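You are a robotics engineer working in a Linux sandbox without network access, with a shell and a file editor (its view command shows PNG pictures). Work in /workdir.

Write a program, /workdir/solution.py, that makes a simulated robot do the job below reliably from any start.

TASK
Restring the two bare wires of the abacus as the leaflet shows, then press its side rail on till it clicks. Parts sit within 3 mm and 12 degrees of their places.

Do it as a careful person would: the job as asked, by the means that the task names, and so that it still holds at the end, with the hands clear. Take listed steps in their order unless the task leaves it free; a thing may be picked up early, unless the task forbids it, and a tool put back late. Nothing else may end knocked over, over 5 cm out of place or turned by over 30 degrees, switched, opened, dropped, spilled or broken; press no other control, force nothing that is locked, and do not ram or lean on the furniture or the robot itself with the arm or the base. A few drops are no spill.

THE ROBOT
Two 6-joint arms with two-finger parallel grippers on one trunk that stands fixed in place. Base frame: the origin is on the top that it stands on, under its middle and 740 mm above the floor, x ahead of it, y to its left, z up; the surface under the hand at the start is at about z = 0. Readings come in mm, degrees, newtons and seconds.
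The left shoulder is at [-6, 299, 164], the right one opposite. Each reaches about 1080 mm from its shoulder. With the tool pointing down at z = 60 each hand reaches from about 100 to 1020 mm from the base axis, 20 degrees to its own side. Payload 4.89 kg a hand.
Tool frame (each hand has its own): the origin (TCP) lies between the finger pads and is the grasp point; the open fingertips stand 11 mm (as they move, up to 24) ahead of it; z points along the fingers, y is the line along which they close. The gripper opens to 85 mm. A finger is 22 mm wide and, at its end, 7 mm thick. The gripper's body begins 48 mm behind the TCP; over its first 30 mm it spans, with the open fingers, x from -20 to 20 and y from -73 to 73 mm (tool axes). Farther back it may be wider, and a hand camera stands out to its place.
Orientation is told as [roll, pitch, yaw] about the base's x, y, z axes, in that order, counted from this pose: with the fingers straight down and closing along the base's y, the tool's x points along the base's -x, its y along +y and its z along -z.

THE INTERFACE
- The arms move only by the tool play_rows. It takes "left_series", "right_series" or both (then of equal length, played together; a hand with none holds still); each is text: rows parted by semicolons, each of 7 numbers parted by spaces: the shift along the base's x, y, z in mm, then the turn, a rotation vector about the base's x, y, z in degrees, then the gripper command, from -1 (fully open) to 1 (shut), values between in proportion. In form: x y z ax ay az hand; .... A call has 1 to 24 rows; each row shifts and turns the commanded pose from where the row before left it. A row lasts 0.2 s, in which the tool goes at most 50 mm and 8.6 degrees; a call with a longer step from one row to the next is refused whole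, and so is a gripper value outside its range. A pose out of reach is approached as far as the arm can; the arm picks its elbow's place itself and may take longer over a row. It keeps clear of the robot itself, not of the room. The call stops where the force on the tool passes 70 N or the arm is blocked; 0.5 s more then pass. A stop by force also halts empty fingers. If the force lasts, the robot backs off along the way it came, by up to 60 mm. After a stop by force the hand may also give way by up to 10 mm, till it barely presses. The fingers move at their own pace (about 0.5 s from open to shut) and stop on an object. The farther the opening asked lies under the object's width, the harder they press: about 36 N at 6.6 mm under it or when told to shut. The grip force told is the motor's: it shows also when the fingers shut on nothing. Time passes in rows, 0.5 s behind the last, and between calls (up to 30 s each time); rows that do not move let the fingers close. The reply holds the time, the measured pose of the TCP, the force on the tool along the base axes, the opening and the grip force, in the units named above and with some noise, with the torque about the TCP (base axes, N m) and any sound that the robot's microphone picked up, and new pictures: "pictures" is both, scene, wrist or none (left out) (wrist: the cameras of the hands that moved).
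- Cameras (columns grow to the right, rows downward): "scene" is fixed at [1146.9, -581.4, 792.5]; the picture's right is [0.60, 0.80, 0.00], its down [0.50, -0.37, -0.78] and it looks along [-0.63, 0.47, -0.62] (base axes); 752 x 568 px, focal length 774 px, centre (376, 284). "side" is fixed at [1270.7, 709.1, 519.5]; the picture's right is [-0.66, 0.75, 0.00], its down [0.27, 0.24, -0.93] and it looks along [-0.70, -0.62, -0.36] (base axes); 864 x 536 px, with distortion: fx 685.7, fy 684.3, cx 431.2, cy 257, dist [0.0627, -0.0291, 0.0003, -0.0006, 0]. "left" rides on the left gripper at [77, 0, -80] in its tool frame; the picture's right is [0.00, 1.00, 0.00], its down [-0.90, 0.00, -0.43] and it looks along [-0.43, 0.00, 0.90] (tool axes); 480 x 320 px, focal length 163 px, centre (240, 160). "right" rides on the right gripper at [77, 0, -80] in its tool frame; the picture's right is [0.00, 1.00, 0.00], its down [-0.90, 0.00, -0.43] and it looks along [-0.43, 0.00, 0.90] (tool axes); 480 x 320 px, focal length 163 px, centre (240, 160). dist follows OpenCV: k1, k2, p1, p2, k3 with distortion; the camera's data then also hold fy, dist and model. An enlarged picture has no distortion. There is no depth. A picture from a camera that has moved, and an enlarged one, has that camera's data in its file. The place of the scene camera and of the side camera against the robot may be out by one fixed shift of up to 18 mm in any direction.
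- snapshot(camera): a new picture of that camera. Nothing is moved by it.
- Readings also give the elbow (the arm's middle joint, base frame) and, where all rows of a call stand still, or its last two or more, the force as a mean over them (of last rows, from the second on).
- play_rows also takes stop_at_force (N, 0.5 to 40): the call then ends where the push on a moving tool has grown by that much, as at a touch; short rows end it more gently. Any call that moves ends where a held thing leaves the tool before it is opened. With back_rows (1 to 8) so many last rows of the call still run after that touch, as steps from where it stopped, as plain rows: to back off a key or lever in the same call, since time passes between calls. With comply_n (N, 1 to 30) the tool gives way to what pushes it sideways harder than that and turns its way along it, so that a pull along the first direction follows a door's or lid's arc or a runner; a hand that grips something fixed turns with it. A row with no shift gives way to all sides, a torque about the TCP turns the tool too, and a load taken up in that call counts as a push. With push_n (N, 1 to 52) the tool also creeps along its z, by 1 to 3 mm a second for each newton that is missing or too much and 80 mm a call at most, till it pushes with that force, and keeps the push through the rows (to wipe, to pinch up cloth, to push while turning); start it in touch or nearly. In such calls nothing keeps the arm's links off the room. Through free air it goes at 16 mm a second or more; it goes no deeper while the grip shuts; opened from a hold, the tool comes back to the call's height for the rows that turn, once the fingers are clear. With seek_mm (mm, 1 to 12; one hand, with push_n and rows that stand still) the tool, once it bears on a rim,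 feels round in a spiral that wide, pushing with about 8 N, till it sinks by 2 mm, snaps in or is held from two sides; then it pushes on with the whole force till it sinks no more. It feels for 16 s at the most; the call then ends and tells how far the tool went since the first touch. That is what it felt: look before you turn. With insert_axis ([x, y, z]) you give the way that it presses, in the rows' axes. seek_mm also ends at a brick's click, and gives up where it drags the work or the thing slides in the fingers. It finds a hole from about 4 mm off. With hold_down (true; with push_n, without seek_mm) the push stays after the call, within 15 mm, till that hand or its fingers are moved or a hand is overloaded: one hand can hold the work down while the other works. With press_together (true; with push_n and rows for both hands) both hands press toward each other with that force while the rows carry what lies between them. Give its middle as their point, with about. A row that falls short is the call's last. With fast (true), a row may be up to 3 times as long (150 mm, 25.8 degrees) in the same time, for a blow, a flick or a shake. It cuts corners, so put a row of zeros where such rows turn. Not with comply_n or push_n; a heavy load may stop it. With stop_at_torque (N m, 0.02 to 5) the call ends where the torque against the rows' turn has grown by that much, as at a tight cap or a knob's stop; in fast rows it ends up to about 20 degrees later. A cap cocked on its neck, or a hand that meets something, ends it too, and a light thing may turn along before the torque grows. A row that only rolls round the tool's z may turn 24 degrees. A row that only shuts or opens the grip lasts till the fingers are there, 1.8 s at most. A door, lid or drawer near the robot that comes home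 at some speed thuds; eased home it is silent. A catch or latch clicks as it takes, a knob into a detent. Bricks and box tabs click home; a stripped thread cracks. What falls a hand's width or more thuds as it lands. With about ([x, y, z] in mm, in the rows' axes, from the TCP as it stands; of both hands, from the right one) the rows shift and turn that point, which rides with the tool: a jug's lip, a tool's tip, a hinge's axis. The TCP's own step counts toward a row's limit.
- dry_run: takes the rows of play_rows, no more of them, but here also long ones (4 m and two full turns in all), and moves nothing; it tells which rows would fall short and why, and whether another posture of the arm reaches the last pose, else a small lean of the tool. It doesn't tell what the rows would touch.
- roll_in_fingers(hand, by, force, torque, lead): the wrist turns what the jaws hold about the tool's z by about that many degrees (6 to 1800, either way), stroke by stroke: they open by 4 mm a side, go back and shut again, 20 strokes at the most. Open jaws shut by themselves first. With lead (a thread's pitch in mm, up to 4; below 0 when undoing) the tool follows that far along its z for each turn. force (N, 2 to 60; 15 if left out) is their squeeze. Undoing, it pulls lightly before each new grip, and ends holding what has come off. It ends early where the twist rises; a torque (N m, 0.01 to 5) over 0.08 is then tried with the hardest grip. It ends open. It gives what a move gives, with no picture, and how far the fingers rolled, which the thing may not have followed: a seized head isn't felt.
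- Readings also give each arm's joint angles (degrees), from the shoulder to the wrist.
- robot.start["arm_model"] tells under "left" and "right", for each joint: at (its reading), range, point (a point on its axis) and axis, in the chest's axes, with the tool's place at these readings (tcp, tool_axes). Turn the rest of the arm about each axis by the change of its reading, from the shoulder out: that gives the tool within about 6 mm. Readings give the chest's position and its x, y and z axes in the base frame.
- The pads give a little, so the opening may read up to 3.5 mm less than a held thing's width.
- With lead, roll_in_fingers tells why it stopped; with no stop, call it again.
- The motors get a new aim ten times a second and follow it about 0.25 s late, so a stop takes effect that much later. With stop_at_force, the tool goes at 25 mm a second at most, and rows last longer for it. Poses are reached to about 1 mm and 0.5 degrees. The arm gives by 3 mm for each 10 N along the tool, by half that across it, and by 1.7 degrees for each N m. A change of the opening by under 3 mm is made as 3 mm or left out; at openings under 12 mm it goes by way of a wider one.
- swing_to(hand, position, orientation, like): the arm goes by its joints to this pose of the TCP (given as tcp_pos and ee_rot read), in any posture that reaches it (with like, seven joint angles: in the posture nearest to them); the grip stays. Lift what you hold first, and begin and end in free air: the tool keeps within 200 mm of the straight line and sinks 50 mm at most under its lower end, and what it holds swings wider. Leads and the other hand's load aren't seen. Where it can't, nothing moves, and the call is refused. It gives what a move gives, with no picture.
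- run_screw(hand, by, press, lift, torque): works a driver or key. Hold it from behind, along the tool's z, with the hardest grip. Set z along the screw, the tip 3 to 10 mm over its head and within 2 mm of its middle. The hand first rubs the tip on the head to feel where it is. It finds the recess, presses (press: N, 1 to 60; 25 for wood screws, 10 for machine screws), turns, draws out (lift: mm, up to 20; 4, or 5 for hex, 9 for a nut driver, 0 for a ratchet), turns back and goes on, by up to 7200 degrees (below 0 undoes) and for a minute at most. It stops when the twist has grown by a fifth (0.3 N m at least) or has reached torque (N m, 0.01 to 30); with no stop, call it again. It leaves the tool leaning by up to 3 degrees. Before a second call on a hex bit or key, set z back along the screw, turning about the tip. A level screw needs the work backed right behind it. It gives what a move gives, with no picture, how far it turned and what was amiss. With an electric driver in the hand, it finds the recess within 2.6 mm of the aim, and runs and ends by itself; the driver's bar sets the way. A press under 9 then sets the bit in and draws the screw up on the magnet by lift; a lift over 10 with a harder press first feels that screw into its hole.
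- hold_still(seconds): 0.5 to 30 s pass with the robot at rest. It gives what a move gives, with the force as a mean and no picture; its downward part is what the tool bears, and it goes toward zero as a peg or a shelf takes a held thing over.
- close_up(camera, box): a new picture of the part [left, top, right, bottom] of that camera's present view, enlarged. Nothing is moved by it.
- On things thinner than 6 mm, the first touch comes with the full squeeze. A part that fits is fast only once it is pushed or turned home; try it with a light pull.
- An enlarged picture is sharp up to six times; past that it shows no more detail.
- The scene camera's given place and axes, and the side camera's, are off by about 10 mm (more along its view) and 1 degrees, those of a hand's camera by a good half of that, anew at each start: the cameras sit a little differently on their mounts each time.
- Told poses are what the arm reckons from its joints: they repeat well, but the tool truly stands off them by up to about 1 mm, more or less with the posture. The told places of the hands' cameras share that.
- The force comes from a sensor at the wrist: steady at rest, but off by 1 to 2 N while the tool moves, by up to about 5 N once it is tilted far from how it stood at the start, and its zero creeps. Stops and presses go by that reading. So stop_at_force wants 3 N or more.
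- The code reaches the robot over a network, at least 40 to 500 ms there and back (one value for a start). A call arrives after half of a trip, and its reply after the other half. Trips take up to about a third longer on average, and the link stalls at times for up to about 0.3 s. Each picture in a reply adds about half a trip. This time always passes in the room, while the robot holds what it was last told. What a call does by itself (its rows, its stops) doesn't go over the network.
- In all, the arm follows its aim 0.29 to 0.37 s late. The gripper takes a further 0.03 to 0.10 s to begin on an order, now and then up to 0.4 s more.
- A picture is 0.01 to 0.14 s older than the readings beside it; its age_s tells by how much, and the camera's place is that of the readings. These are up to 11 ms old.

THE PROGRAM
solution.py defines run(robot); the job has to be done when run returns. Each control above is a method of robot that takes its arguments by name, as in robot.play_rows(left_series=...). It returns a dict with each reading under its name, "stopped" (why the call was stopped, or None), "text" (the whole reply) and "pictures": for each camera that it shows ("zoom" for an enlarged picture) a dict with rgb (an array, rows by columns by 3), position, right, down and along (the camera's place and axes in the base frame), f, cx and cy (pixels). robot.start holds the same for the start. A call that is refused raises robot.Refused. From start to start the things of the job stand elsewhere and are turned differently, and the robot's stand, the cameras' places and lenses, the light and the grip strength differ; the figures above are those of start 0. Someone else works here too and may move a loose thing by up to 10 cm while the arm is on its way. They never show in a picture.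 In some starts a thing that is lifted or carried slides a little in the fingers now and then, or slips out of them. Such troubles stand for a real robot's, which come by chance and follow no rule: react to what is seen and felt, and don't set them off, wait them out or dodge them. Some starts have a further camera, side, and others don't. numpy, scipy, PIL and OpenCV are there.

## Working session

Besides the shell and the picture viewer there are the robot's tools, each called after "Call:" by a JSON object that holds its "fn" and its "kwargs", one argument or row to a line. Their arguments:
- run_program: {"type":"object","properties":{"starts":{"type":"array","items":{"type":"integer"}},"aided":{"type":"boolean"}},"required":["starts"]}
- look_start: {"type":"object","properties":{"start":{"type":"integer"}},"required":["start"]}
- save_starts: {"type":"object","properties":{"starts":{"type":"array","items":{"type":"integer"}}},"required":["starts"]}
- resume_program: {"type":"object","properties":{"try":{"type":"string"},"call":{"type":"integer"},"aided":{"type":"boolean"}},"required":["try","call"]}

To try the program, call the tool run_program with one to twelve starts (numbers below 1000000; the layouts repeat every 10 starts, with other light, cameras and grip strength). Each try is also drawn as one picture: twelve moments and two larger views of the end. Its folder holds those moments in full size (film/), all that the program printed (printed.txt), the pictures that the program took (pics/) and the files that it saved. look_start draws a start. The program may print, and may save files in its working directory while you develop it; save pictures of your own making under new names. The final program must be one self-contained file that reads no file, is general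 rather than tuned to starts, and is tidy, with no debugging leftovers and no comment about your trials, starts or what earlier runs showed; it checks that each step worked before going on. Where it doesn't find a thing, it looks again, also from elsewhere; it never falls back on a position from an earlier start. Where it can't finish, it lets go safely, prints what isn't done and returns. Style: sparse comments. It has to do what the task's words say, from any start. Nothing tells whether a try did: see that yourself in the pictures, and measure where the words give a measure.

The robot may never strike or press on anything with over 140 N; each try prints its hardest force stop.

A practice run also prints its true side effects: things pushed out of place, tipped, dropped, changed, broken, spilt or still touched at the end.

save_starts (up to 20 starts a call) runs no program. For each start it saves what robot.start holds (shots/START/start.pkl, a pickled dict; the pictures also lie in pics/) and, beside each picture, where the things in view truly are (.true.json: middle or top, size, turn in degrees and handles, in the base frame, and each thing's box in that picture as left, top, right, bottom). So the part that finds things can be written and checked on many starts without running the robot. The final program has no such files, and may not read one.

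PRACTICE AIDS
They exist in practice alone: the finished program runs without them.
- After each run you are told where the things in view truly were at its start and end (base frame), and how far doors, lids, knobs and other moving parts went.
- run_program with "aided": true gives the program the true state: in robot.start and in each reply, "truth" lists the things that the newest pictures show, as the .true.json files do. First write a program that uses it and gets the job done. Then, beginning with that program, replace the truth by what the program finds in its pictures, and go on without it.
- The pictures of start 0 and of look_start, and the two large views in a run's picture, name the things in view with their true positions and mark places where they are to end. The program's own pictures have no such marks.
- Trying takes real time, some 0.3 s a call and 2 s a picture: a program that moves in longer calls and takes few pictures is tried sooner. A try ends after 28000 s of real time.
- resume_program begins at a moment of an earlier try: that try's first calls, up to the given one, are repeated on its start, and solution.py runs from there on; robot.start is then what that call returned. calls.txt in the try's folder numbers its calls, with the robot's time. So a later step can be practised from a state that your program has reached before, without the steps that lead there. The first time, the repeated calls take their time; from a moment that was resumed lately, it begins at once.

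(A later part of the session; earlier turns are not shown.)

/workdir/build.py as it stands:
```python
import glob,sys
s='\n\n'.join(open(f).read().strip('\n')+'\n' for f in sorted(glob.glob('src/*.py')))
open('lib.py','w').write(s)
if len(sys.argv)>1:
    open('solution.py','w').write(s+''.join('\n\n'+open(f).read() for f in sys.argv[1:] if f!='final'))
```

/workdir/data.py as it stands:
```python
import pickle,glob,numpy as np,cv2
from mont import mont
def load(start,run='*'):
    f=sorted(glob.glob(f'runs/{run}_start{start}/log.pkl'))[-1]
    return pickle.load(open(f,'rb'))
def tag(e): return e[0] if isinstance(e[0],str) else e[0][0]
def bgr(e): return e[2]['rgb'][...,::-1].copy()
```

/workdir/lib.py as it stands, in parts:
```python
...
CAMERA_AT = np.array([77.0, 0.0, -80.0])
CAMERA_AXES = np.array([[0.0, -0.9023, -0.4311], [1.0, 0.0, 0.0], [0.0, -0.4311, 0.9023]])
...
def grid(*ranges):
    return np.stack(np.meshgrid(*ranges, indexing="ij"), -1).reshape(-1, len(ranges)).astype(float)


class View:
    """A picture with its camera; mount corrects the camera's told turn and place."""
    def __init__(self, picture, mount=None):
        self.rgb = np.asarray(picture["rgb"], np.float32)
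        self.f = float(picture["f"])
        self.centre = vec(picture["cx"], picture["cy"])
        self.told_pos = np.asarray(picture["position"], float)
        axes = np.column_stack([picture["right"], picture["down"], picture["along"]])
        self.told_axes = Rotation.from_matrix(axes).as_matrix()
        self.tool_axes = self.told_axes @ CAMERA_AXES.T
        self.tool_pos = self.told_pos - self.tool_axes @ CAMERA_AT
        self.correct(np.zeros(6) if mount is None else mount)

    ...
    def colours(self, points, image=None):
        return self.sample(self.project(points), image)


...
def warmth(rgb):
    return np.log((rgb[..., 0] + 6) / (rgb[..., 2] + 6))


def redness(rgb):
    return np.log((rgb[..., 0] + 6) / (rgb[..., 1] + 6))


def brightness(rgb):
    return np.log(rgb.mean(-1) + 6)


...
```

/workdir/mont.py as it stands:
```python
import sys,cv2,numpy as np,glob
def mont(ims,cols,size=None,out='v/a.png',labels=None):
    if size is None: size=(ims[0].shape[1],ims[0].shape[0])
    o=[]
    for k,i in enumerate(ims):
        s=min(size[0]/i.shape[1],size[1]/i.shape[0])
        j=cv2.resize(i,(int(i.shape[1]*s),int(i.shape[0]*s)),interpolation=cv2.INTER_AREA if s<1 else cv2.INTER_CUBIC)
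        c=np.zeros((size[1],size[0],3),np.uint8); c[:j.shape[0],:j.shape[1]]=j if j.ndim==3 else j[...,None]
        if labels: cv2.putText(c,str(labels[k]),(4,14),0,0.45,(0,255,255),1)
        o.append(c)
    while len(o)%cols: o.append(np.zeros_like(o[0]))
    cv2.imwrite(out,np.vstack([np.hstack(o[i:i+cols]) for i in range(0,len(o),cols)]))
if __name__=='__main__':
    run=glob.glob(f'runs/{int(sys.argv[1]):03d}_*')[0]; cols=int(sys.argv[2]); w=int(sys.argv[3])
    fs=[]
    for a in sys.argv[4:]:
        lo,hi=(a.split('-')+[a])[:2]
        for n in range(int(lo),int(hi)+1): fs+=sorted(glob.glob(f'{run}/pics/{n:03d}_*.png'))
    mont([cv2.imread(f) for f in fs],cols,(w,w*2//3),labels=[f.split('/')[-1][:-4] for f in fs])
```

```bash
cd /workdir
python3 - <<'E'
s=open('src/10_geom.py').read()
s=s.replace("""        self.tool_axes = self.told_axes @ CAMERA_AXES.T
        self.tool_pos = self.told_pos - self.tool_axes @ CAMERA_AT
""","")
open('src/10_geom.py','w').write(s)
E
python3 build.py; cat > t_col.py <<'E'
from data import *
from lib import *
np.set_printoptions(precision=2,suppress=True,linewidth=170)
M=pickle.load(open('mounts.pkl','rb'))
S={}
for s in range(20,30):
    L=load(s); T=L[-1][1]
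    fy={0:80,1:80,5:80,8:130}.get(s%10,-120)
    rail=[t for t in T if 'rail' in t['name']][0]; a=np.radians(rail['yaw'])
    ring=np.array([[7*np.cos(k),7*np.sin(k),5] for k in range(6)])
    P={'table':grid(np.arange(390,700,30),[fy-500,fy-450,fy-400,fy+520,fy+560],[0]),
       'tabmid':grid(np.arange(580,700,20),np.arange(-120,121,40)+fy,[0]),
       'green':grid(np.arange(395,660,20),[fy-365,fy-300,fy-245,fy-185],[10]),
       'grey':grid(np.arange(395,660,20),[fy+190,fy+250,fy+300],[10]),
       'stand':grid([465,475,535,545],np.arange(-120,121,30)+fy,[16]),
       'rail':np.array(rail['centre'])+np.outer(np.arange(-90,91,15),[np.cos(a),np.sin(a),0])+[0,0,7],
       'light':np.concatenate([np.array(t['centre'])+ring for t in T if 'light' in t['name']]),
       'dark':np.concatenate([np.array(t['centre'])+ring*[1.2,1.2,1] for t in T if 'dark' in t['name']]),
       'floor':grid([740,760],np.arange(-400,400,17),[0])}
    for e in L:
        if tag(e)!='surveyz': continue
        v=View(e[2],M[s,e[1]])
        for k,p in P.items():
            p=p[np.abs(p[:,1]-v.pos[1])<300]
            c=v.colours(p) if len(p) else np.zeros((0,3)); c=c[np.isfinite(c[:,0])]
            if len(c)>5: S.setdefault(k,[]).append(np.c_[warmth(c),redness(c),brightness(c)]); S.setdefault(k+'_med',[]).append(np.median(S[k][-1],0)[None])
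for k,v in S.items():
    v=np.concatenate(v); q=[0,10,50,90,100] if 'med' in k else [3,15,50,85,97]
    print('%-11s'%k,*[np.percentile(v[:,i],q) for i in range(3)])
E
python3 t_col.py
```

```text
tabmid      [-0.21 -0.15 -0.07 -0.02  0.04] [-0.14 -0.11 -0.07 -0.04 -0.02] [4.93 5.01 5.14 5.29 5.38]
tabmid_med  [-0.22 -0.16 -0.07 -0.02  0.02] [-0.15 -0.12 -0.07 -0.04 -0.04] [4.91 5.01 5.14 5.29 5.38]
grey        [-0.04  0.03  0.14  0.24  0.7 ] [-0.05  0.02  0.07  0.12  0.21] [4.06 4.59 4.82 5.02 5.16]
grey_med    [0.01 0.02 0.16 0.23 0.26] [-0.01  0.02  0.07  0.11  0.13] [4.55 4.65 4.83 5.06 5.14]
stand       [0.15 0.2  0.33 0.6  0.91] [0.07 0.11 0.16 0.22 0.4 ] [3.02 3.6  4.16 4.85 5.27]
stand_med   [0.15 0.2  0.33 0.39 0.44] [0.09 0.1  0.17 0.21 0.22] [3.66 3.85 4.1  4.46 4.64]
rail        [0.3  0.5  0.78 1.12 1.27] [0.17 0.27 0.46 0.6  0.68] [3.75 4.16 4.5  4.82 5.1 ]
rail_med    [0.29 0.44 0.82 1.15 1.25] [0.15 0.24 0.47 0.62 0.66] [3.84 4.18 4.51 4.9  5.17]
light       [0.32 0.43 0.59 0.77 0.97] [0.06 0.1  0.15 0.2  0.28] [4.79 5.05 5.24 5.36 5.42]
light_med   [0.39 0.44 0.62 0.75 0.89] [0.07 0.1  0.16 0.2  0.27] [4.78 5.   5.23 5.34 5.41]
dark        [-0.    0.14  0.32  0.56  0.77] [0.02 0.09 0.18 0.3  0.41] [3.2  3.59 3.98 4.55 4.91]
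dark_med    [0.11 0.17 0.36 0.52 0.83] [0.06 0.1  0.19 0.31 0.46] [3.52 3.63 3.95 4.27 4.53]
floor       [0.29 0.88 1.06 1.28 1.49] [0.14 0.39 0.52 0.63 0.75] [3.61 4.07 4.39 4.66 4.89]
floor_med   [0.88 0.95 1.07 1.19 1.23] [0.4  0.44 0.52 0.59 0.64] [4.05 4.21 4.37 4.6  4.69]
table       [-0.32 -0.21 -0.1  -0.02  0.33] [-0.22 -0.16 -0.09 -0.03  0.12] [4.42 4.81 5.1  5.25 5.35]
table_med   [-0.35 -0.24 -0.14 -0.03  0.01] [-0.23 -0.17 -0.1  -0.04 -0.02] [4.65 4.78 5.1  5.3  5.36]
green       [-0.03  0.03  0.17  0.23  0.31] [-0.24 -0.19 -0.13 -0.09 -0.05] [4.04 4.52 4.74 4.93 5.02]
green_med   [-0.01  0.02  0.19  0.22  0.27] [-0.22 -0.2  -0.14 -0.1  -0.09] [4.54 4.58 4.77 4.94 5.03]
```

```bash
cd /workdir && ls -la && cat src/10_geom.py
```

```text
total 104
drwxr-xr-x  8 agent agent  4096 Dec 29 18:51 .
drwxr-xr-x 22 root  root   4096 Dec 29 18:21 ..
-rw-r--r--  1 agent agent   254 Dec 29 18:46 build.py
-rw-r--r--  1 agent agent   292 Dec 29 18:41 data.py
-rw-r--r--  1 agent agent  2331 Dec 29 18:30 devlib.py
-rw-r--r--  1 agent agent  9775 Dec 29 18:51 lib.py
-rw-r--r--  1 agent agent  1094 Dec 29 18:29 mont.py
-rw-r--r--  1 agent agent  1813 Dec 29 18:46 mounts.pkl
drwxr-xr-x  2 agent agent  4096 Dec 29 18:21 pics
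-rw-r--r--  1 agent agent  1260 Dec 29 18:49 probe.py
drwxr-xr-x 17 agent agent  4096 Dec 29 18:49 runs
drwxr-xr-x 22 agent agent  4096 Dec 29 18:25 shots
-rw-r--r--  1 agent agent 11160 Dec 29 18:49 solution.py
drwxr-xr-x  2 agent agent  4096 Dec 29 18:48 src
drwxr-xr-x  3 agent agent  4096 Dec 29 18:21 start0
-rw-r--r--  1 agent agent   510 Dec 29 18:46 t_cal.py
-rw-r--r--  1 agent agent  1694 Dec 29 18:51 t_col.py
-rw-r--r--  1 agent agent   737 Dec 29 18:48 t_leaf.py
-rw-r--r--  1 agent agent  1004 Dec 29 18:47 t_mos.py
-rw-r--r--  1 agent agent  1026 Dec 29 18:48 t_shape.py
drwxr-xr-x  2 agent agent  4096 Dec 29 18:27 v
"""Restrings the two bare wires of the abacus and presses its side rail on.

Lengths are in mm and angles in degrees, in the base frame unless said otherwise.
"""
import itertools
import math

import cv2
import numpy as np
from scipy import ndimage
from scipy.optimize import least_squares
from scipy.spatial.transform import Rotation

UP = np.array([0.0, 0.0, 1.0])
TOOL_DOWN = np.diag([-1.0, 1.0, -1.0])
CAMERA_AT = np.array([77.0, 0.0, -80.0])
CAMERA_AXES = np.array([[0.0, -0.9023, -0.4311], [1.0, 0.0, 0.0], [0.0, -0.4311, 0.9023]])


def vec(*values):
    return np.array(values, float)


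def unit(v):
    return v / np.maximum(np.linalg.norm(v, axis=-1, keepdims=True), 1e-9)


def norm(v):
    return np.linalg.norm(v, axis=-1)


def turn(rotvec):
    return cv2.Rodrigues(np.radians(np.asarray(rotvec, float)))[0]


def rotvec_of(matrix):
    return Rotation.from_matrix(matrix).as_rotvec(degrees=True)


def spin(yaw):
    return turn(UP * yaw)


def tool_axes(yaw, pitch=0.0):
    return spin(yaw) @ turn([0, pitch, 0]) @ TOOL_DOWN


def heading(v):
    return math.degrees(math.atan2(v[1], v[0]))


def wrap(angle, period=360.0):
    return (angle + period / 2) % period - period / 2


def angle_between(a, b):
    return math.degrees(math.acos(np.clip(unit(a) @ unit(b), -1, 1)))


def grid(*ranges):
    return np.stack(np.meshgrid(*ranges, indexing="ij"), -1).reshape(-1, len(ranges)).astype(float)


class View:
    """A picture with its camera; mount corrects the camera's told turn and place."""

    def __init__(self, picture, mount=None):
        self.rgb = np.asarray(picture["rgb"], np.float32)
        self.f = float(picture["f"])
        self.centre = vec(picture["cx"], picture["cy"])
        self.told_pos = np.asarray(picture["position"], float)
        axes = np.column_stack([picture["right"], picture["down"], picture["along"]])
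        self.told_axes = Rotation.from_matrix(axes).as_matrix()
        self.correct(np.zeros(6) if mount is None else mount)

    def correct(self, mount):
        self.axes = self.told_axes @ turn(mount[:3])
        self.pos = self.told_pos + self.told_axes @ mount[3:]

    def project(self, points):
        local = (np.asarray(points, float) - self.pos) @ self.axes
        return self.centre - 0.5 + self.f * local[..., :2] / np.maximum(local[..., 2:], 1e-3)

    def rays(self, pixels):
        flat = (np.asarray(pixels, float) + 0.5 - self.centre) / self.f
        return unit(np.concatenate([flat, np.ones_like(flat[..., :1])], -1) @ self.axes.T)

    def on_level(self, pixels, z):
        rays = self.rays(pixels)
        return self.pos + rays * ((z - self.pos[2]) / np.minimum(rays[..., 2:], -1e-3))

    def sample(self, pixels, image=None):
        """Picture values at the pixels, NaN outside the picture."""
        image = self.rgb if image is None else image
        flat = np.clip(pixels.reshape(-1, 2), -9, 9999).astype(np.float32)
        flat = np.pad(flat, ((0, -len(flat) % 1024), (0, 0))).reshape(-1, 1024, 2)
        values = cv2.remap(image, flat, None, cv2.INTER_LINEAR, borderValue=(np.nan,) * 4)
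        values = values.reshape((-1,) + image.shape[2:])[:pixels.size // 2]
        return values.reshape(pixels.shape[:-1] + image.shape[2:])

    def colours(self, points, image=None):
        return self.sample(self.project(points), image)


def calibrate(views):
    """The hand camera's mount error, from features matched between whole pictures."""
    sift = cv2.SIFT_create(contrastThreshold=0.015)
    found = []
    for view in views:
        grey = cv2.cvtColor(view.rgb, cv2.COLOR_RGB2GRAY) + 0.5 * (view.rgb[..., 2] - view.rgb[..., 0])
        grey = cv2.normalize(grey, None, 0, 255, cv2.NORM_MINMAX).astype(np.uint8)
        mask = np.zeros(grey.shape, np.uint8)
        mask[4:185, 4:-4] = 255
        keys, descriptors = sift.detectAndCompute(grey, mask)
        # OpenCV's SIFT reports its keypoints a quarter pixel too far right and down.
        found.append((np.array([k.pt for k in keys]) - 0.25, descriptors))
    pairs = []
    for i, j in itertools.combinations(range(len(views)), 2):
        if min(len(found[i][0]), len(found[j][0])) < 3:
            continue
        matches = cv2.BFMatcher().knnMatch(found[i][1], found[j][1], k=2)
        good = [m for m, second in matches if m.distance < 0.75 * second.distance]
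        if good and norm(views[i].told_pos - views[j].told_pos) > 20:
            pairs.append((views[i], views[j], found[i][0][[m.queryIdx for m in good]],
                          found[j][0][[m.trainIdx for m in good]]))

    def misses(mount):
        for view in views:
            view.correct(mount)
        out = []
        for a, b, pixels_a, pixels_b in pairs:
            base = unit(b.pos - a.pos)
            across_a, across_b = np.cross(base, a.rays(pixels_a)), np.cross(base, b.rays(pixels_b))
            gap = np.sum(across_a * b.rays(pixels_b), -1)
            out.append(a.f * gap / np.hypot(norm(across_a), norm(across_b)))
        return np.concatenate(out)

    mount = np.zeros(6)
    if not pairs:
        return mount, 0
    prior = vec(0.1, 0.1, 0.1, 0.02, 0.02, 0.02)
    for scale in (2.0, 0.7, 0.25):
        mount = least_squares(lambda m: np.append(misses(m), m * prior), mount,
                              loss="cauchy", f_scale=scale).x
    return mount, int(np.sum(np.abs(misses(mount)) < 0.4))
```

```bash
cd /workdir && cat src/20_edges.py src/30_beads.py && cat build.py devlib.py data.py mont.py
```

```text
def warmth(rgb):
    return np.log((rgb[..., 0] + 6) / (rgb[..., 2] + 6))


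def redness(rgb):
    return np.log((rgb[..., 0] + 6) / (rgb[..., 1] + 6))


def brightness(rgb):
    return np.log(rgb.mean(-1) + 6)


def find_edges(view, points, normals, reach, cue):
    """Looks across an outline for its edge; cue scores the step from inner to outer colours."""
    pixels = view.project(points)
    across = unit(normals @ view.axes[:, :2])
    along = across[:, ::-1] * [1, -1]
    offsets = np.arange(-reach - 1.5, reach + 1.51, 0.5)
    spots = pixels[:, None, None] + offsets[:, None, None] * across[:, None, None]
    profile = view.sample(spots + np.arange(-1.5, 2)[:, None] * along[:, None, None]).mean(2)
    profile = (profile[:, :-2] + 2 * profile[:, 1:-1] + profile[:, 2:]) / 4
    score = np.nan_to_num(cue(profile[:, :-2], profile[:, 2:]))
    offsets = offsets[2:-2]
    rows = np.arange(len(points))
    best = 1 + (score * np.exp(-0.4 * (offsets / reach) ** 2))[:, 1:-1].argmax(1)
    for _ in range(2):
        best = np.clip(best + score[rows[:, None], best[:, None] + [-1, 0, 1]].argmax(1) - 1, 1, len(offsets) - 2)
    before, peak, after = (score[rows, best + k] for k in (-1, 0, 1))
    shift = 0.25 * (after - before) / np.maximum(2 * peak - before - after, 1e-6)
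    seen = np.isfinite(profile).all((1, 2))
    strength = np.where(seen & (peak >= before) & (peak >= after), np.maximum(peak, 0), 0)
    return pixels + (offsets[best] + np.clip(shift, -0.5, 0.5))[:, None] * across, across, strength, seen


def fit_outline(outlines, params, reaches, prior):
    """Fits params so that outlines(params), a list of (view, points, normals, cue), lies on picture edges.

    Returns the params and, for each outline, the share of it that was found on an edge.
    """
    params = np.asarray(params, float)
    for reach in reaches:
        edges = [find_edges(view, points, normals, reach, cue) for view, points, normals, cue in outlines(params)]
        weights = [np.sqrt(np.clip(strength, 0, 1)) for _, _, strength, _ in edges]
        scale = max(0.35, reach / 5)

        def misses(p):
            return [np.sum((view.project(points) - pixels) * across, 1)
                    for (view, points, _, _), (pixels, across, _, _) in zip(outlines(p), edges)]

        def residuals(p):
            softened = [w * m / (1 + (m / scale) ** 2) ** 0.4 for w, m in zip(weights, misses(p))]
            return np.concatenate(softened + [prior(p) * scale])

        params = least_squares(residuals, params, diff_step=None, max_nfev=12, x_scale="jac").x
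    shares = [np.sum((np.abs(m) < 1) & (strength > 0.25)) / max(seen.sum(), len(seen) / 3)
              for m, (_, _, strength, seen) in zip(misses(params), edges)]
    return params, np.array(shares)


def outline_strength(view, points, normals, cue, width=1.0):
    """The cue's mean over outlines, for many guesses at once (the last but one axis runs along an outline)."""
    pixels, across = view.project(points), width * unit(normals @ view.axes[:, :2])
    score = np.nan_to_num(cue(view.sample(pixels - across), view.sample(pixels + across)))
    return np.clip(score / (2 * width), -0.3, 1).mean(-1)
BEAD_RADIUS, BEAD_HALF = 12.0, 6.0
SHAPE = [0.0, 12.0, 6.0]


def light_bead_cue(inner, outer):
    step = inner - outer
    return (step[..., 0] - step[..., 2]) / 12


def dark_bead_cue(inner, outer):
    return (brightness(outer) - brightness(inner) + 3 * (redness(inner) - redness(outer))) / 0.25


BEAD_CUES = {"light": light_bead_cue, "dark": dark_bead_cue}


def bead_outline(view, centre, axis, angles):
    """Points of a bead's silhouette and their outward normals; angle 0 is to the picture's right."""
    core, radius, half = SHAPE
    sight = unit(centre - view.pos)
    right = unit(np.cross(view.axes[:, 1], sight))
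    angles = np.radians(angles)[:, None]
    ring = np.cos(angles) * right + np.sin(angles) * np.cross(sight, right)
    normals = ring
    for _ in range(2):
        rise = normals @ axis
        flat = normals - rise[:, None] * axis
        extent = np.hypot((radius - core) * norm(flat), half * rise)[:, None]
        rim = core * unit(flat) + ((radius - core) ** 2 * flat + half ** 2 * rise[:, None] * axis) / extent
        sine = np.sum(rim * normals, 1, keepdims=True) / norm(centre - view.pos)
        normals = ring * np.sqrt(1 - sine ** 2) - sine * sight
    return centre + rim, normals
import glob,sys
s='\n\n'.join(open(f).read().strip('\n')+'\n' for f in sorted(glob.glob('src/*.py')))
open('lib.py','w').write(s)
if len(sys.argv)>1:
    open('solution.py','w').write(s+''.join('\n\n'+open(f).read() for f in sys.argv[1:] if f!='final'))
import numpy as np, cv2, pickle, math
from scipy.spatial.transform import Rotation as Rot
R0=np.diag([-1.,1,-1])
def rot_of(e): return Rot.from_euler('xyz',e,degrees=True).as_matrix()@R0
def yawR(y,p=0): return Rot.from_euler('z',y,degrees=True).as_matrix()@Rot.from_euler('y',p,degrees=True).as_matrix()@R0
class Dev:
    def __init__(s,robot):
        s.robot=robot; s.r=robot.start; s.g={'left':-1,'right':-1}; s.log=[]
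    def pos(s,h): return np.array(s.r[h+'_tcp_pos'])
    def R(s,h): return rot_of(s.r[h+'_ee_rot'])
    def cmd(s,w): return 1-2*w/85.
    def go(s,h,p=None,R=None,w=None,step=40,hold=0,**kw):
        if w is not None: s.g[h]=s.cmd(w)
        d=np.zeros(3) if p is None else np.array(p,float)-s.pos(h)
        a=np.zeros(3) if R is None else Rot.from_matrix(R@s.R(h).T).as_rotvec(degrees=True)
        n=max(1,math.ceil(np.linalg.norm(d)/step),math.ceil(np.linalg.norm(a)/8))
        rows=[' '.join('%.3f'%x for x in [*d/n,*a/n,s.g[h]])]*n+['0 0 0 0 0 0 %.3f'%s.g[h]]*hold
        while rows:
            s.r=s.robot.play_rows(**{h+'_series':';'.join(rows[:24])},**kw); rows=rows[24:]
        s.show(h)
        return s.r
    def show(s,h):
        r=s.r
        print('  t%.1f'%r['clock'],h[0],r[h+'_tcp_pos'],r[h+'_ee_rot'],'F',r[h+'_ft_force'],'M',r[h+'_moment'],'w',r[h+'_width'],r[h+'_grip_force'],(r['stopped'] or '')[:40],[l[:150] for l in r['text'].split('\n') if not l.startswith(('left_','right_','chest','clock','stopped')) and 'allow a turn' not in l])
    def zoom(s,cam,box,tag=''):
        r=s.robot.close_up(camera=cam,box=[int(b) for b in box])
        s.log.append((tag,cam,r['pictures']['zoom'],{k:v for k,v in s.r.items() if k!='pictures'}))
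        return r['pictures']['zoom']
    def snap(s,cam,tag=''):
        r=s.robot.snapshot(camera=cam)
        s.log.append((tag,cam,r['pictures'][cam],{k:v for k,v in s.r.items() if k!='pictures'}))
        return r
    def aim(s,h,P,span,tag=''):
        # zoom on world point P, span mm wide
        R=s.R(h); c=s.pos(h)+R@[77,0,-80]; d=R.T@(np.array(P,float)-c)
        z=d@[-.431,0,.9023]; u=240+163*d[1]/z; v=160+163*(d@[-.9023,0,-.431])/z
        w=min(480,max(80,163*span/z)); l=np.clip(u-w/2,0,480-w); t=np.clip(v-w/3,0,320-w*2/3)
        return s.zoom(h,[l,t,l+w,t+w*2/3],tag)
    def save(s): pickle.dump(s.log,open('log.pkl','wb'))
import pickle,glob,numpy as np,cv2
from mont import mont
def load(start,run='*'):
    f=sorted(glob.glob(f'runs/{run}_start{start}/log.pkl'))[-1]
    return pickle.load(open(f,'rb'))
def tag(e): return e[0] if isinstance(e[0],str) else e[0][0]
def bgr(e): return e[2]['rgb'][...,::-1].copy()
import sys,cv2,numpy as np,glob
def mont(ims,cols,size=None,out='v/a.png',labels=None):
    if size is None: size=(ims[0].shape[1],ims[0].shape[0])
    o=[]
    for k,i in enumerate(ims):
        s=min(size[0]/i.shape[1],size[1]/i.shape[0])
        j=cv2.resize(i,(int(i.shape[1]*s),int(i.shape[0]*s)),interpolation=cv2.INTER_AREA if s<1 else cv2.INTER_CUBIC)
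        c=np.zeros((size[1],size[0],3),np.uint8); c[:j.shape[0],:j.shape[1]]=j if j.ndim==3 else j[...,None]
        if labels: cv2.putText(c,str(labels[k]),(4,14),0,0.45,(0,255,255),1)
        o.append(c)
    while len(o)%cols: o.append(np.zeros_like(o[0]))
    cv2.imwrite(out,np.vstack([np.hstack(o[i:i+cols]) for i in range(0,len(o),cols)]))
if __name__=='__main__':
    run=glob.glob(f'runs/{int(sys.argv[1]):03d}_*')[0]; cols=int(sys.argv[2]); w=int(sys.argv[3])
    fs=[]
    for a in sys.argv[4:]:
        lo,hi=(a.split('-')+[a])[:2]
        for n in range(int(lo),int(hi)+1): fs+=sorted(glob.glob(f'{run}/pics/{n:03d}_*.png'))
    mont([cv2.imread(f) for f in fs],cols,(w,w*2//3),labels=[f.split('/')[-1][:-4] for f in fs])
```

View /workdir/start0/pics/000_scene.png

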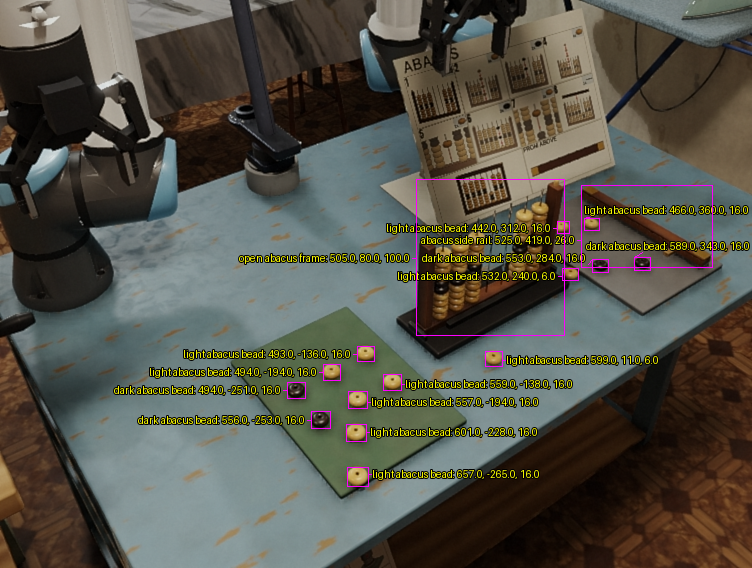

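```bash
cd /workdir && cat t_mos.py t_shape.py t_col.py t_leaf.py && python3 -c "
from data import *
L=load(23)
for e in L[:32]: print(tag(e), e[1] if len(e)>2 else '', e[2]['rgb'].shape if len(e)>2 else '', np.round(e[2]['position']) if len(e)>2 else '', round(e[2]['f']) if len(e)>2 else '')
print(len(L))
for t in L[-1][1][:30]: print(t)
"; ls runs runs/007_start20
```

```text
from data import *
from lib import *
import sys
M=pickle.load(open('mounts.pkl','rb'))
s=int(sys.argv[1]); L=load(s)
xs=np.arange(280,760.); ys=np.arange(-560,720.)
def ortho(v,z):
    P=grid(xs,ys,[z]); uv=v.project(P); c=v.sample(uv); 
    return c.reshape(len(xs),len(ys),3)
vs=[View(e[2],M[s,e[1]]) for e in L if tag(e)=='surveyz']
st=np.array([ortho(v,10) for v in vs])
d=np.array([np.abs(ys-v.pos[1])[None,:]+np.where(np.isnan(a[...,0]),1e5,0) for v,a in zip(vs,st)])
im=np.take_along_axis(st,d.argmin(0)[None,...,None],0)[0]
im=np.nan_to_num(im).astype(np.uint8)[...,::-1].copy()
for x in range(300,760,50): cv2.line(im,(0,x-280),(8,x-280),(0,0,255)); cv2.putText(im,str(x),(10,x-276),0,.4,(0,0,255))
for y in range(-500,720,100): cv2.line(im,(y+560,0),(y+560,8),(0,0,255)); cv2.putText(im,str(y),(y+548,20),0,.4,(0,0,255))
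cv2.imwrite('v/a.png',im)
sc=[e for e in L if tag(e)=='scene'][0]
cv2.imwrite('v/b.png',cv2.resize(bgr(sc)[0:330,280:700],None,fx=2.5,fy=2.5,interpolation=cv2.INTER_CUBIC))
from data import *
from lib import *
import lib
np.set_printoptions(precision=2,suppress=True,linewidth=150)
M=pickle.load(open('mounts.pkl','rb'))
A=np.arange(0,360,5.)
ims=[]
for s in range(20,30):
    L=[e for e in load(s) if tag(e)=='bead']
    for a,b in zip(L[::2],L[1::2]):
        t=a[0][1]
        if 'light' not in t['name'] or (not t['tilt'] and s not in(23,24)): continue
        vs=[View(e[2],M[s,e[1]]) for e in (a,b)]
        c=np.array(t['centre']); lib.SHAPE[:]=[2,12,6]
        ax0={90:vec(1,.1,0),57:vec(0,-.84,.54),44:vec(.7,0,.7),0:UP}[t['tilt']]
        def out(p):
            lib.SHAPE[:]=p[9:12]
            return [(v,*bead_outline(v,c+p[3*i:3*i+3],turn(p[6:9])@ax0,A),light_bead_cue) for i,v in enumerate(vs)]
        p0=np.array([0]*9+[2,12,6.])
        w=np.array([.05,.05,3]*2+[.05]*3+[5,5,5])
        p,sh=fit_outline(out,p0,(14,8,4),lambda p:(p-p0)*w)
        w[9:]=.1
        p,sh=fit_outline(out,p,(3,2),lambda p:(p-p0)*w)
        print(s,c,t['tilt'],p,sh,angle_between(turn(p[6:9])@ax0,UP))
from data import *
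from lib import *
np.set_printoptions(precision=2,suppress=True,linewidth=170)
M=pickle.load(open('mounts.pkl','rb'))
S={}
for s in range(20,30):
    L=load(s); T=L[-1][1]
    fy={0:80,1:80,5:80,8:130}.get(s%10,-120)
    rail=[t for t in T if 'rail' in t['name']][0]; a=np.radians(rail['yaw'])
    ring=np.array([[7*np.cos(k),7*np.sin(k),5] for k in range(6)])
    P={'table':grid(np.arange(390,700,30),[fy-500,fy-450,fy-400,fy+520,fy+560],[0]),
       'tabmid':grid(np.arange(580,700,20),np.arange(-120,121,40)+fy,[0]),
       'green':grid(np.arange(395,660,20),[fy-365,fy-300,fy-245,fy-185],[10]),
       'grey':grid(np.arange(395,660,20),[fy+190,fy+250,fy+300],[10]),
       'stand':grid([465,475,535,545],np.arange(-120,121,30)+fy,[16]),
       'rail':np.array(rail['centre'])+np.outer(np.arange(-90,91,15),[np.cos(a),np.sin(a),0])+[0,0,7],
       'light':np.concatenate([np.array(t['centre'])+ring for t in T if 'light' in t['name']]),
       'dark':np.concatenate([np.array(t['centre'])+ring*[1.2,1.2,1] for t in T if 'dark' in t['name']]),
       'floor':grid([740,760],np.arange(-400,400,17),[0])}
    for e in L:
        if tag(e)!='surveyz': continue
        v=View(e[2],M[s,e[1]])
        for k,p in P.items():
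            p=p[np.abs(p[:,1]-v.pos[1])<300]
            c=v.colours(p) if len(p) else np.zeros((0,3)); c=c[np.isfinite(c[:,0])]
            if len(c)>5: S.setdefault(k,[]).append(np.c_[warmth(c),redness(c),brightness(c)]); S.setdefault(k+'_med',[]).append(np.median(S[k][-1],0)[None])
for k,v in S.items():
    v=np.concatenate(v); q=[0,10,50,90,100] if 'med' in k else [3,15,50,85,97]
    print('%-11s'%k,*[np.percentile(v[:,i],q) for i in range(3)])
from data import *
from lib import *
np.set_printoptions(precision=1,suppress=True,linewidth=150)
L=load(20); sc=[e for e in L if tag(e)=='scene'][0]
v=View(sc[2])
c=lambda p:np.array(p)/1.5+[250,0]
px=np.array([c(p) for p in [(68,167),(247,38),(322,218),(167,370),(58,320),(408,414),(469,329),(570,262),(289,287),(178,406)]])
def res(p):
    v.correct(p[:6]); dx,h,bx=p[6:]
    P=np.array([[367-dx,148,h],[367-dx,568,h],[367,568,1],[367,148,1],[367-bx,148,1],[665,255,10],[665,455,10],[722,690,0],[505,200,183],[505,-40,183]])
    return np.append((v.project(P)-px).ravel(),p[:6]*[1,1,1,.1,.1,.05])
r=least_squares(res,[0]*6+[130,260,160],loss='soft_l1'); print(r.x,r.fun, np.hypot(r.x[6],r.x[7]),np.degrees(np.arctan2(r.x[6],r.x[7])))
scene scene (568, 752, 3) [ 930. -521.  951.] 648
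survey left (320, 480, 3) [454. 450. 410.] 163
surveyz left (320, 480, 3) [454. 450. 410.] 268
surveyz left (320, 480, 3) [454. 450. 410.] 268
survey left (320, 480, 3) [454. 150. 411.] 163
surveyz left (320, 480, 3) [454. 150. 411.] 268
surveyz left (320, 480, 3) [454. 150. 411.] 268
survey right (320, 480, 3) [ 453. -430.  411.] 163
surveyz right (320, 480, 3) [ 453. -430.  411.] 268
surveyz right (320, 480, 3) [ 453. -430.  411.] 268
survey right (320, 480, 3) [ 453. -130.  412.] 163
surveyz right (320, 480, 3) [ 453. -130.  412.] 268
surveyz right (320, 480, 3) [ 453. -130.  412.] 268
cal right (320, 480, 3) [ 443. -320.  331.] 163
cal right (320, 480, 3) [ 465. -375.  332.] 163
cal right (320, 480, 3) [ 465. -266.  331.] 163
cal right (320, 480, 3) [ 461. -320.  301.] 163
cal right (320, 480, 3) [ 466. -261.  348.] 163
wires right (320, 480, 3) [ 429. -150.  312.] 695
wires right (320, 480, 3) [ 429. -150.  312.] 692
wires right (320, 480, 3) [ 428. -105.  311.] 695
wires right (320, 480, 3) [428. -59. 312.] 695
wires right (320, 480, 3) [428. -59. 312.] 695
bead right (320, 480, 3) [ 441. -541.  312.] 978
bead right (320, 480, 3) [ 364. -586.  312.] 966
bead right (320, 480, 3) [ 495. -451.  312.] 966
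bead right (320, 480, 3) [ 418. -498.  311.] 978
bead right (320, 480, 3) [ 619. -198.  312.] 966
bead right (320, 480, 3) [ 542. -244.  312.] 966
cal left (320, 480, 3) [444.  80. 331.] 163
cal left (320, 480, 3) [466.  26. 331.] 163
cal left (320, 480, 3) [467. 136. 331.] 163
56
{'name': 'light abacus bead', 'centre': [493.0, -336.0, 16.0], 'size': [24.0, 24.0, 12.0], 'yaw': 90.0, 'tilt': 0, 'foot_top_z': [10.0, 22.0]}
{'name': 'light abacus bead', 'centre': [559.0, -338.0, 16.0], 'size': [24.0, 24.0, 12.0], 'yaw': 90.0, 'tilt': 0, 'foot_top_z': [10.0, 22.0]}
{'name': 'light abacus bead', 'centre': [485.0, 172.0, 16.0], 'size': [24.0, 24.0, 12.0], 'yaw': -99.0, 'tilt': 0, 'foot_top_z': [10.0, 22.0]}
{'name': 'light abacus bead', 'centre': [440.0, -541.0, 6.0], 'size': [24.0, 24.0, 12.0], 'yaw': 65.0, 'tilt': 0, 'foot_top_z': [0.0, 12.0]}
{'name': 'dark abacus bead', 'centre': [494.0, -452.0, 16.0], 'size': [24.0, 24.0, 12.0], 'yaw': 90.0, 'tilt': 0, 'foot_top_z': [10.0, 22.0]}
{'name': 'dark abacus bead', 'centre': [599.0, 56.0, 16.0], 'size': [24.0, 24.0, 12.0], 'yaw': -89.0, 'tilt': 0, 'foot_top_z': [10.0, 22.0]}
{'name': 'light abacus bead', 'centre': [557.0, -394.0, 16.0], 'size': [24.0, 24.0, 12.0], 'yaw': 90.0, 'tilt': 0, 'foot_top_z': [10.0, 22.0]}
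{'name': 'light abacus bead', 'centre': [619.0, -199.0, 6.0], 'size': [24.0, 24.0, 12.0], 'yaw': -51.0, 'tilt': 0, 'foot_top_z': [0.0, 12.0]}
{'name': 'light abacus bead', 'centre': [486.0, 85.0, 16.0], 'size': [24.0, 24.0, 12.0], 'yaw': 90.0, 'tilt': 0, 'foot_top_z': [10.0, 22.0]}
{'name': 'light abacus bead', 'centre': [494.0, -394.0, 16.0], 'size': [24.0, 24.0, 12.0], 'yaw': 90.0, 'tilt': 0, 'foot_top_z': [10.0, 22.0]}
{'name': 'light abacus bead', 'centre': [624.0, -395.0, 16.0], 'size': [24.0, 24.0, 12.0], 'yaw': 90.0, 'tilt': 0, 'foot_top_z': [10.0, 22.0]}
{'name': 'dark abacus bead', 'centre': [610.0, 102.0, 16.0], 'size': [24.0, 24.0, 12.0], 'yaw': 132.0, 'tilt': 0, 'foot_top_z': [10.0, 22.0]}
{'name': 'dark abacus bead', 'centre': [556.0, -453.0, 16.0], 'size': [24.0, 24.0, 12.0], 'yaw': 90.0, 'tilt': 0, 'foot_top_z': [10.0, 22.0]}
{'name': 'light abacus bead', 'centre': [677.0, 154.0, 11.0], 'size': [24.0, 24.0, 12.0], 'yaw': -84.0, 'tilt': 90, 'foot_top_z': [-5.0, 27.0]}
{'name': 'abacus side rail', 'centre': [544.0, 303.0, 12.0], 'size': [256.0, 22.0, 15.0], 'yaw': 163.0, 'tilt': 28, 'foot_top_z': [0.0, 24.0]}
{'name': 'open abacus frame', 'centre': [505.0, -120.0, 100.0], 'size': [256.0, 24.0, 167.0], 'yaw': 90.0, 'tilt': 0, 'foot_top_z': [16.0, 183.0]}
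{'name': 'noodle machine crank', 'centre': [276.0, -844.0, 187.0], 'handles': [[276.0, -726.0, 125.0]], 'moves': 'turns', 'axis': [0.0, 1.0, 0.0], 'pivot': [276.0, -779.0, 205.0], 'now': 0.0, 'shut_open': [0.0, 360.0]}
{'name': 'grey felt board', 'centre': [525.0, 155.0, 9.0], 'size': [200.0, 280.0, 18.0], 'yaw': 90.0, 'tilt': 0, 'foot_top_z': [0.0, 18.0]}
{'name': 'green felt board', 'centre': [525.0, -395.0, 5.0], 'size': [200.0, 280.0, 10.0], 'yaw': 90.0, 'tilt': 0, 'foot_top_z': [0.0, 10.0]}
runs:
002_start0
003_start0
004_start0
005_start0
006_start23
006_start24
006_start28
007_start20
007_start21
007_start22
007_start25
007_start26
007_start27
007_start29
008_start1

runs/007_start20:
calls.txt
film
film.png
log.pkl
pics
printed.txt
solution.py
```

```bash
cd /workdir && python3 t_mos.py 23 && python3 -c "
from data import *
L=load(23)
ims=[bgr(e) for e in L if tag(e) in('survey','wires')][:9]
mont(ims,3,out='v/c.png')
"
```

```text
(no output)
```

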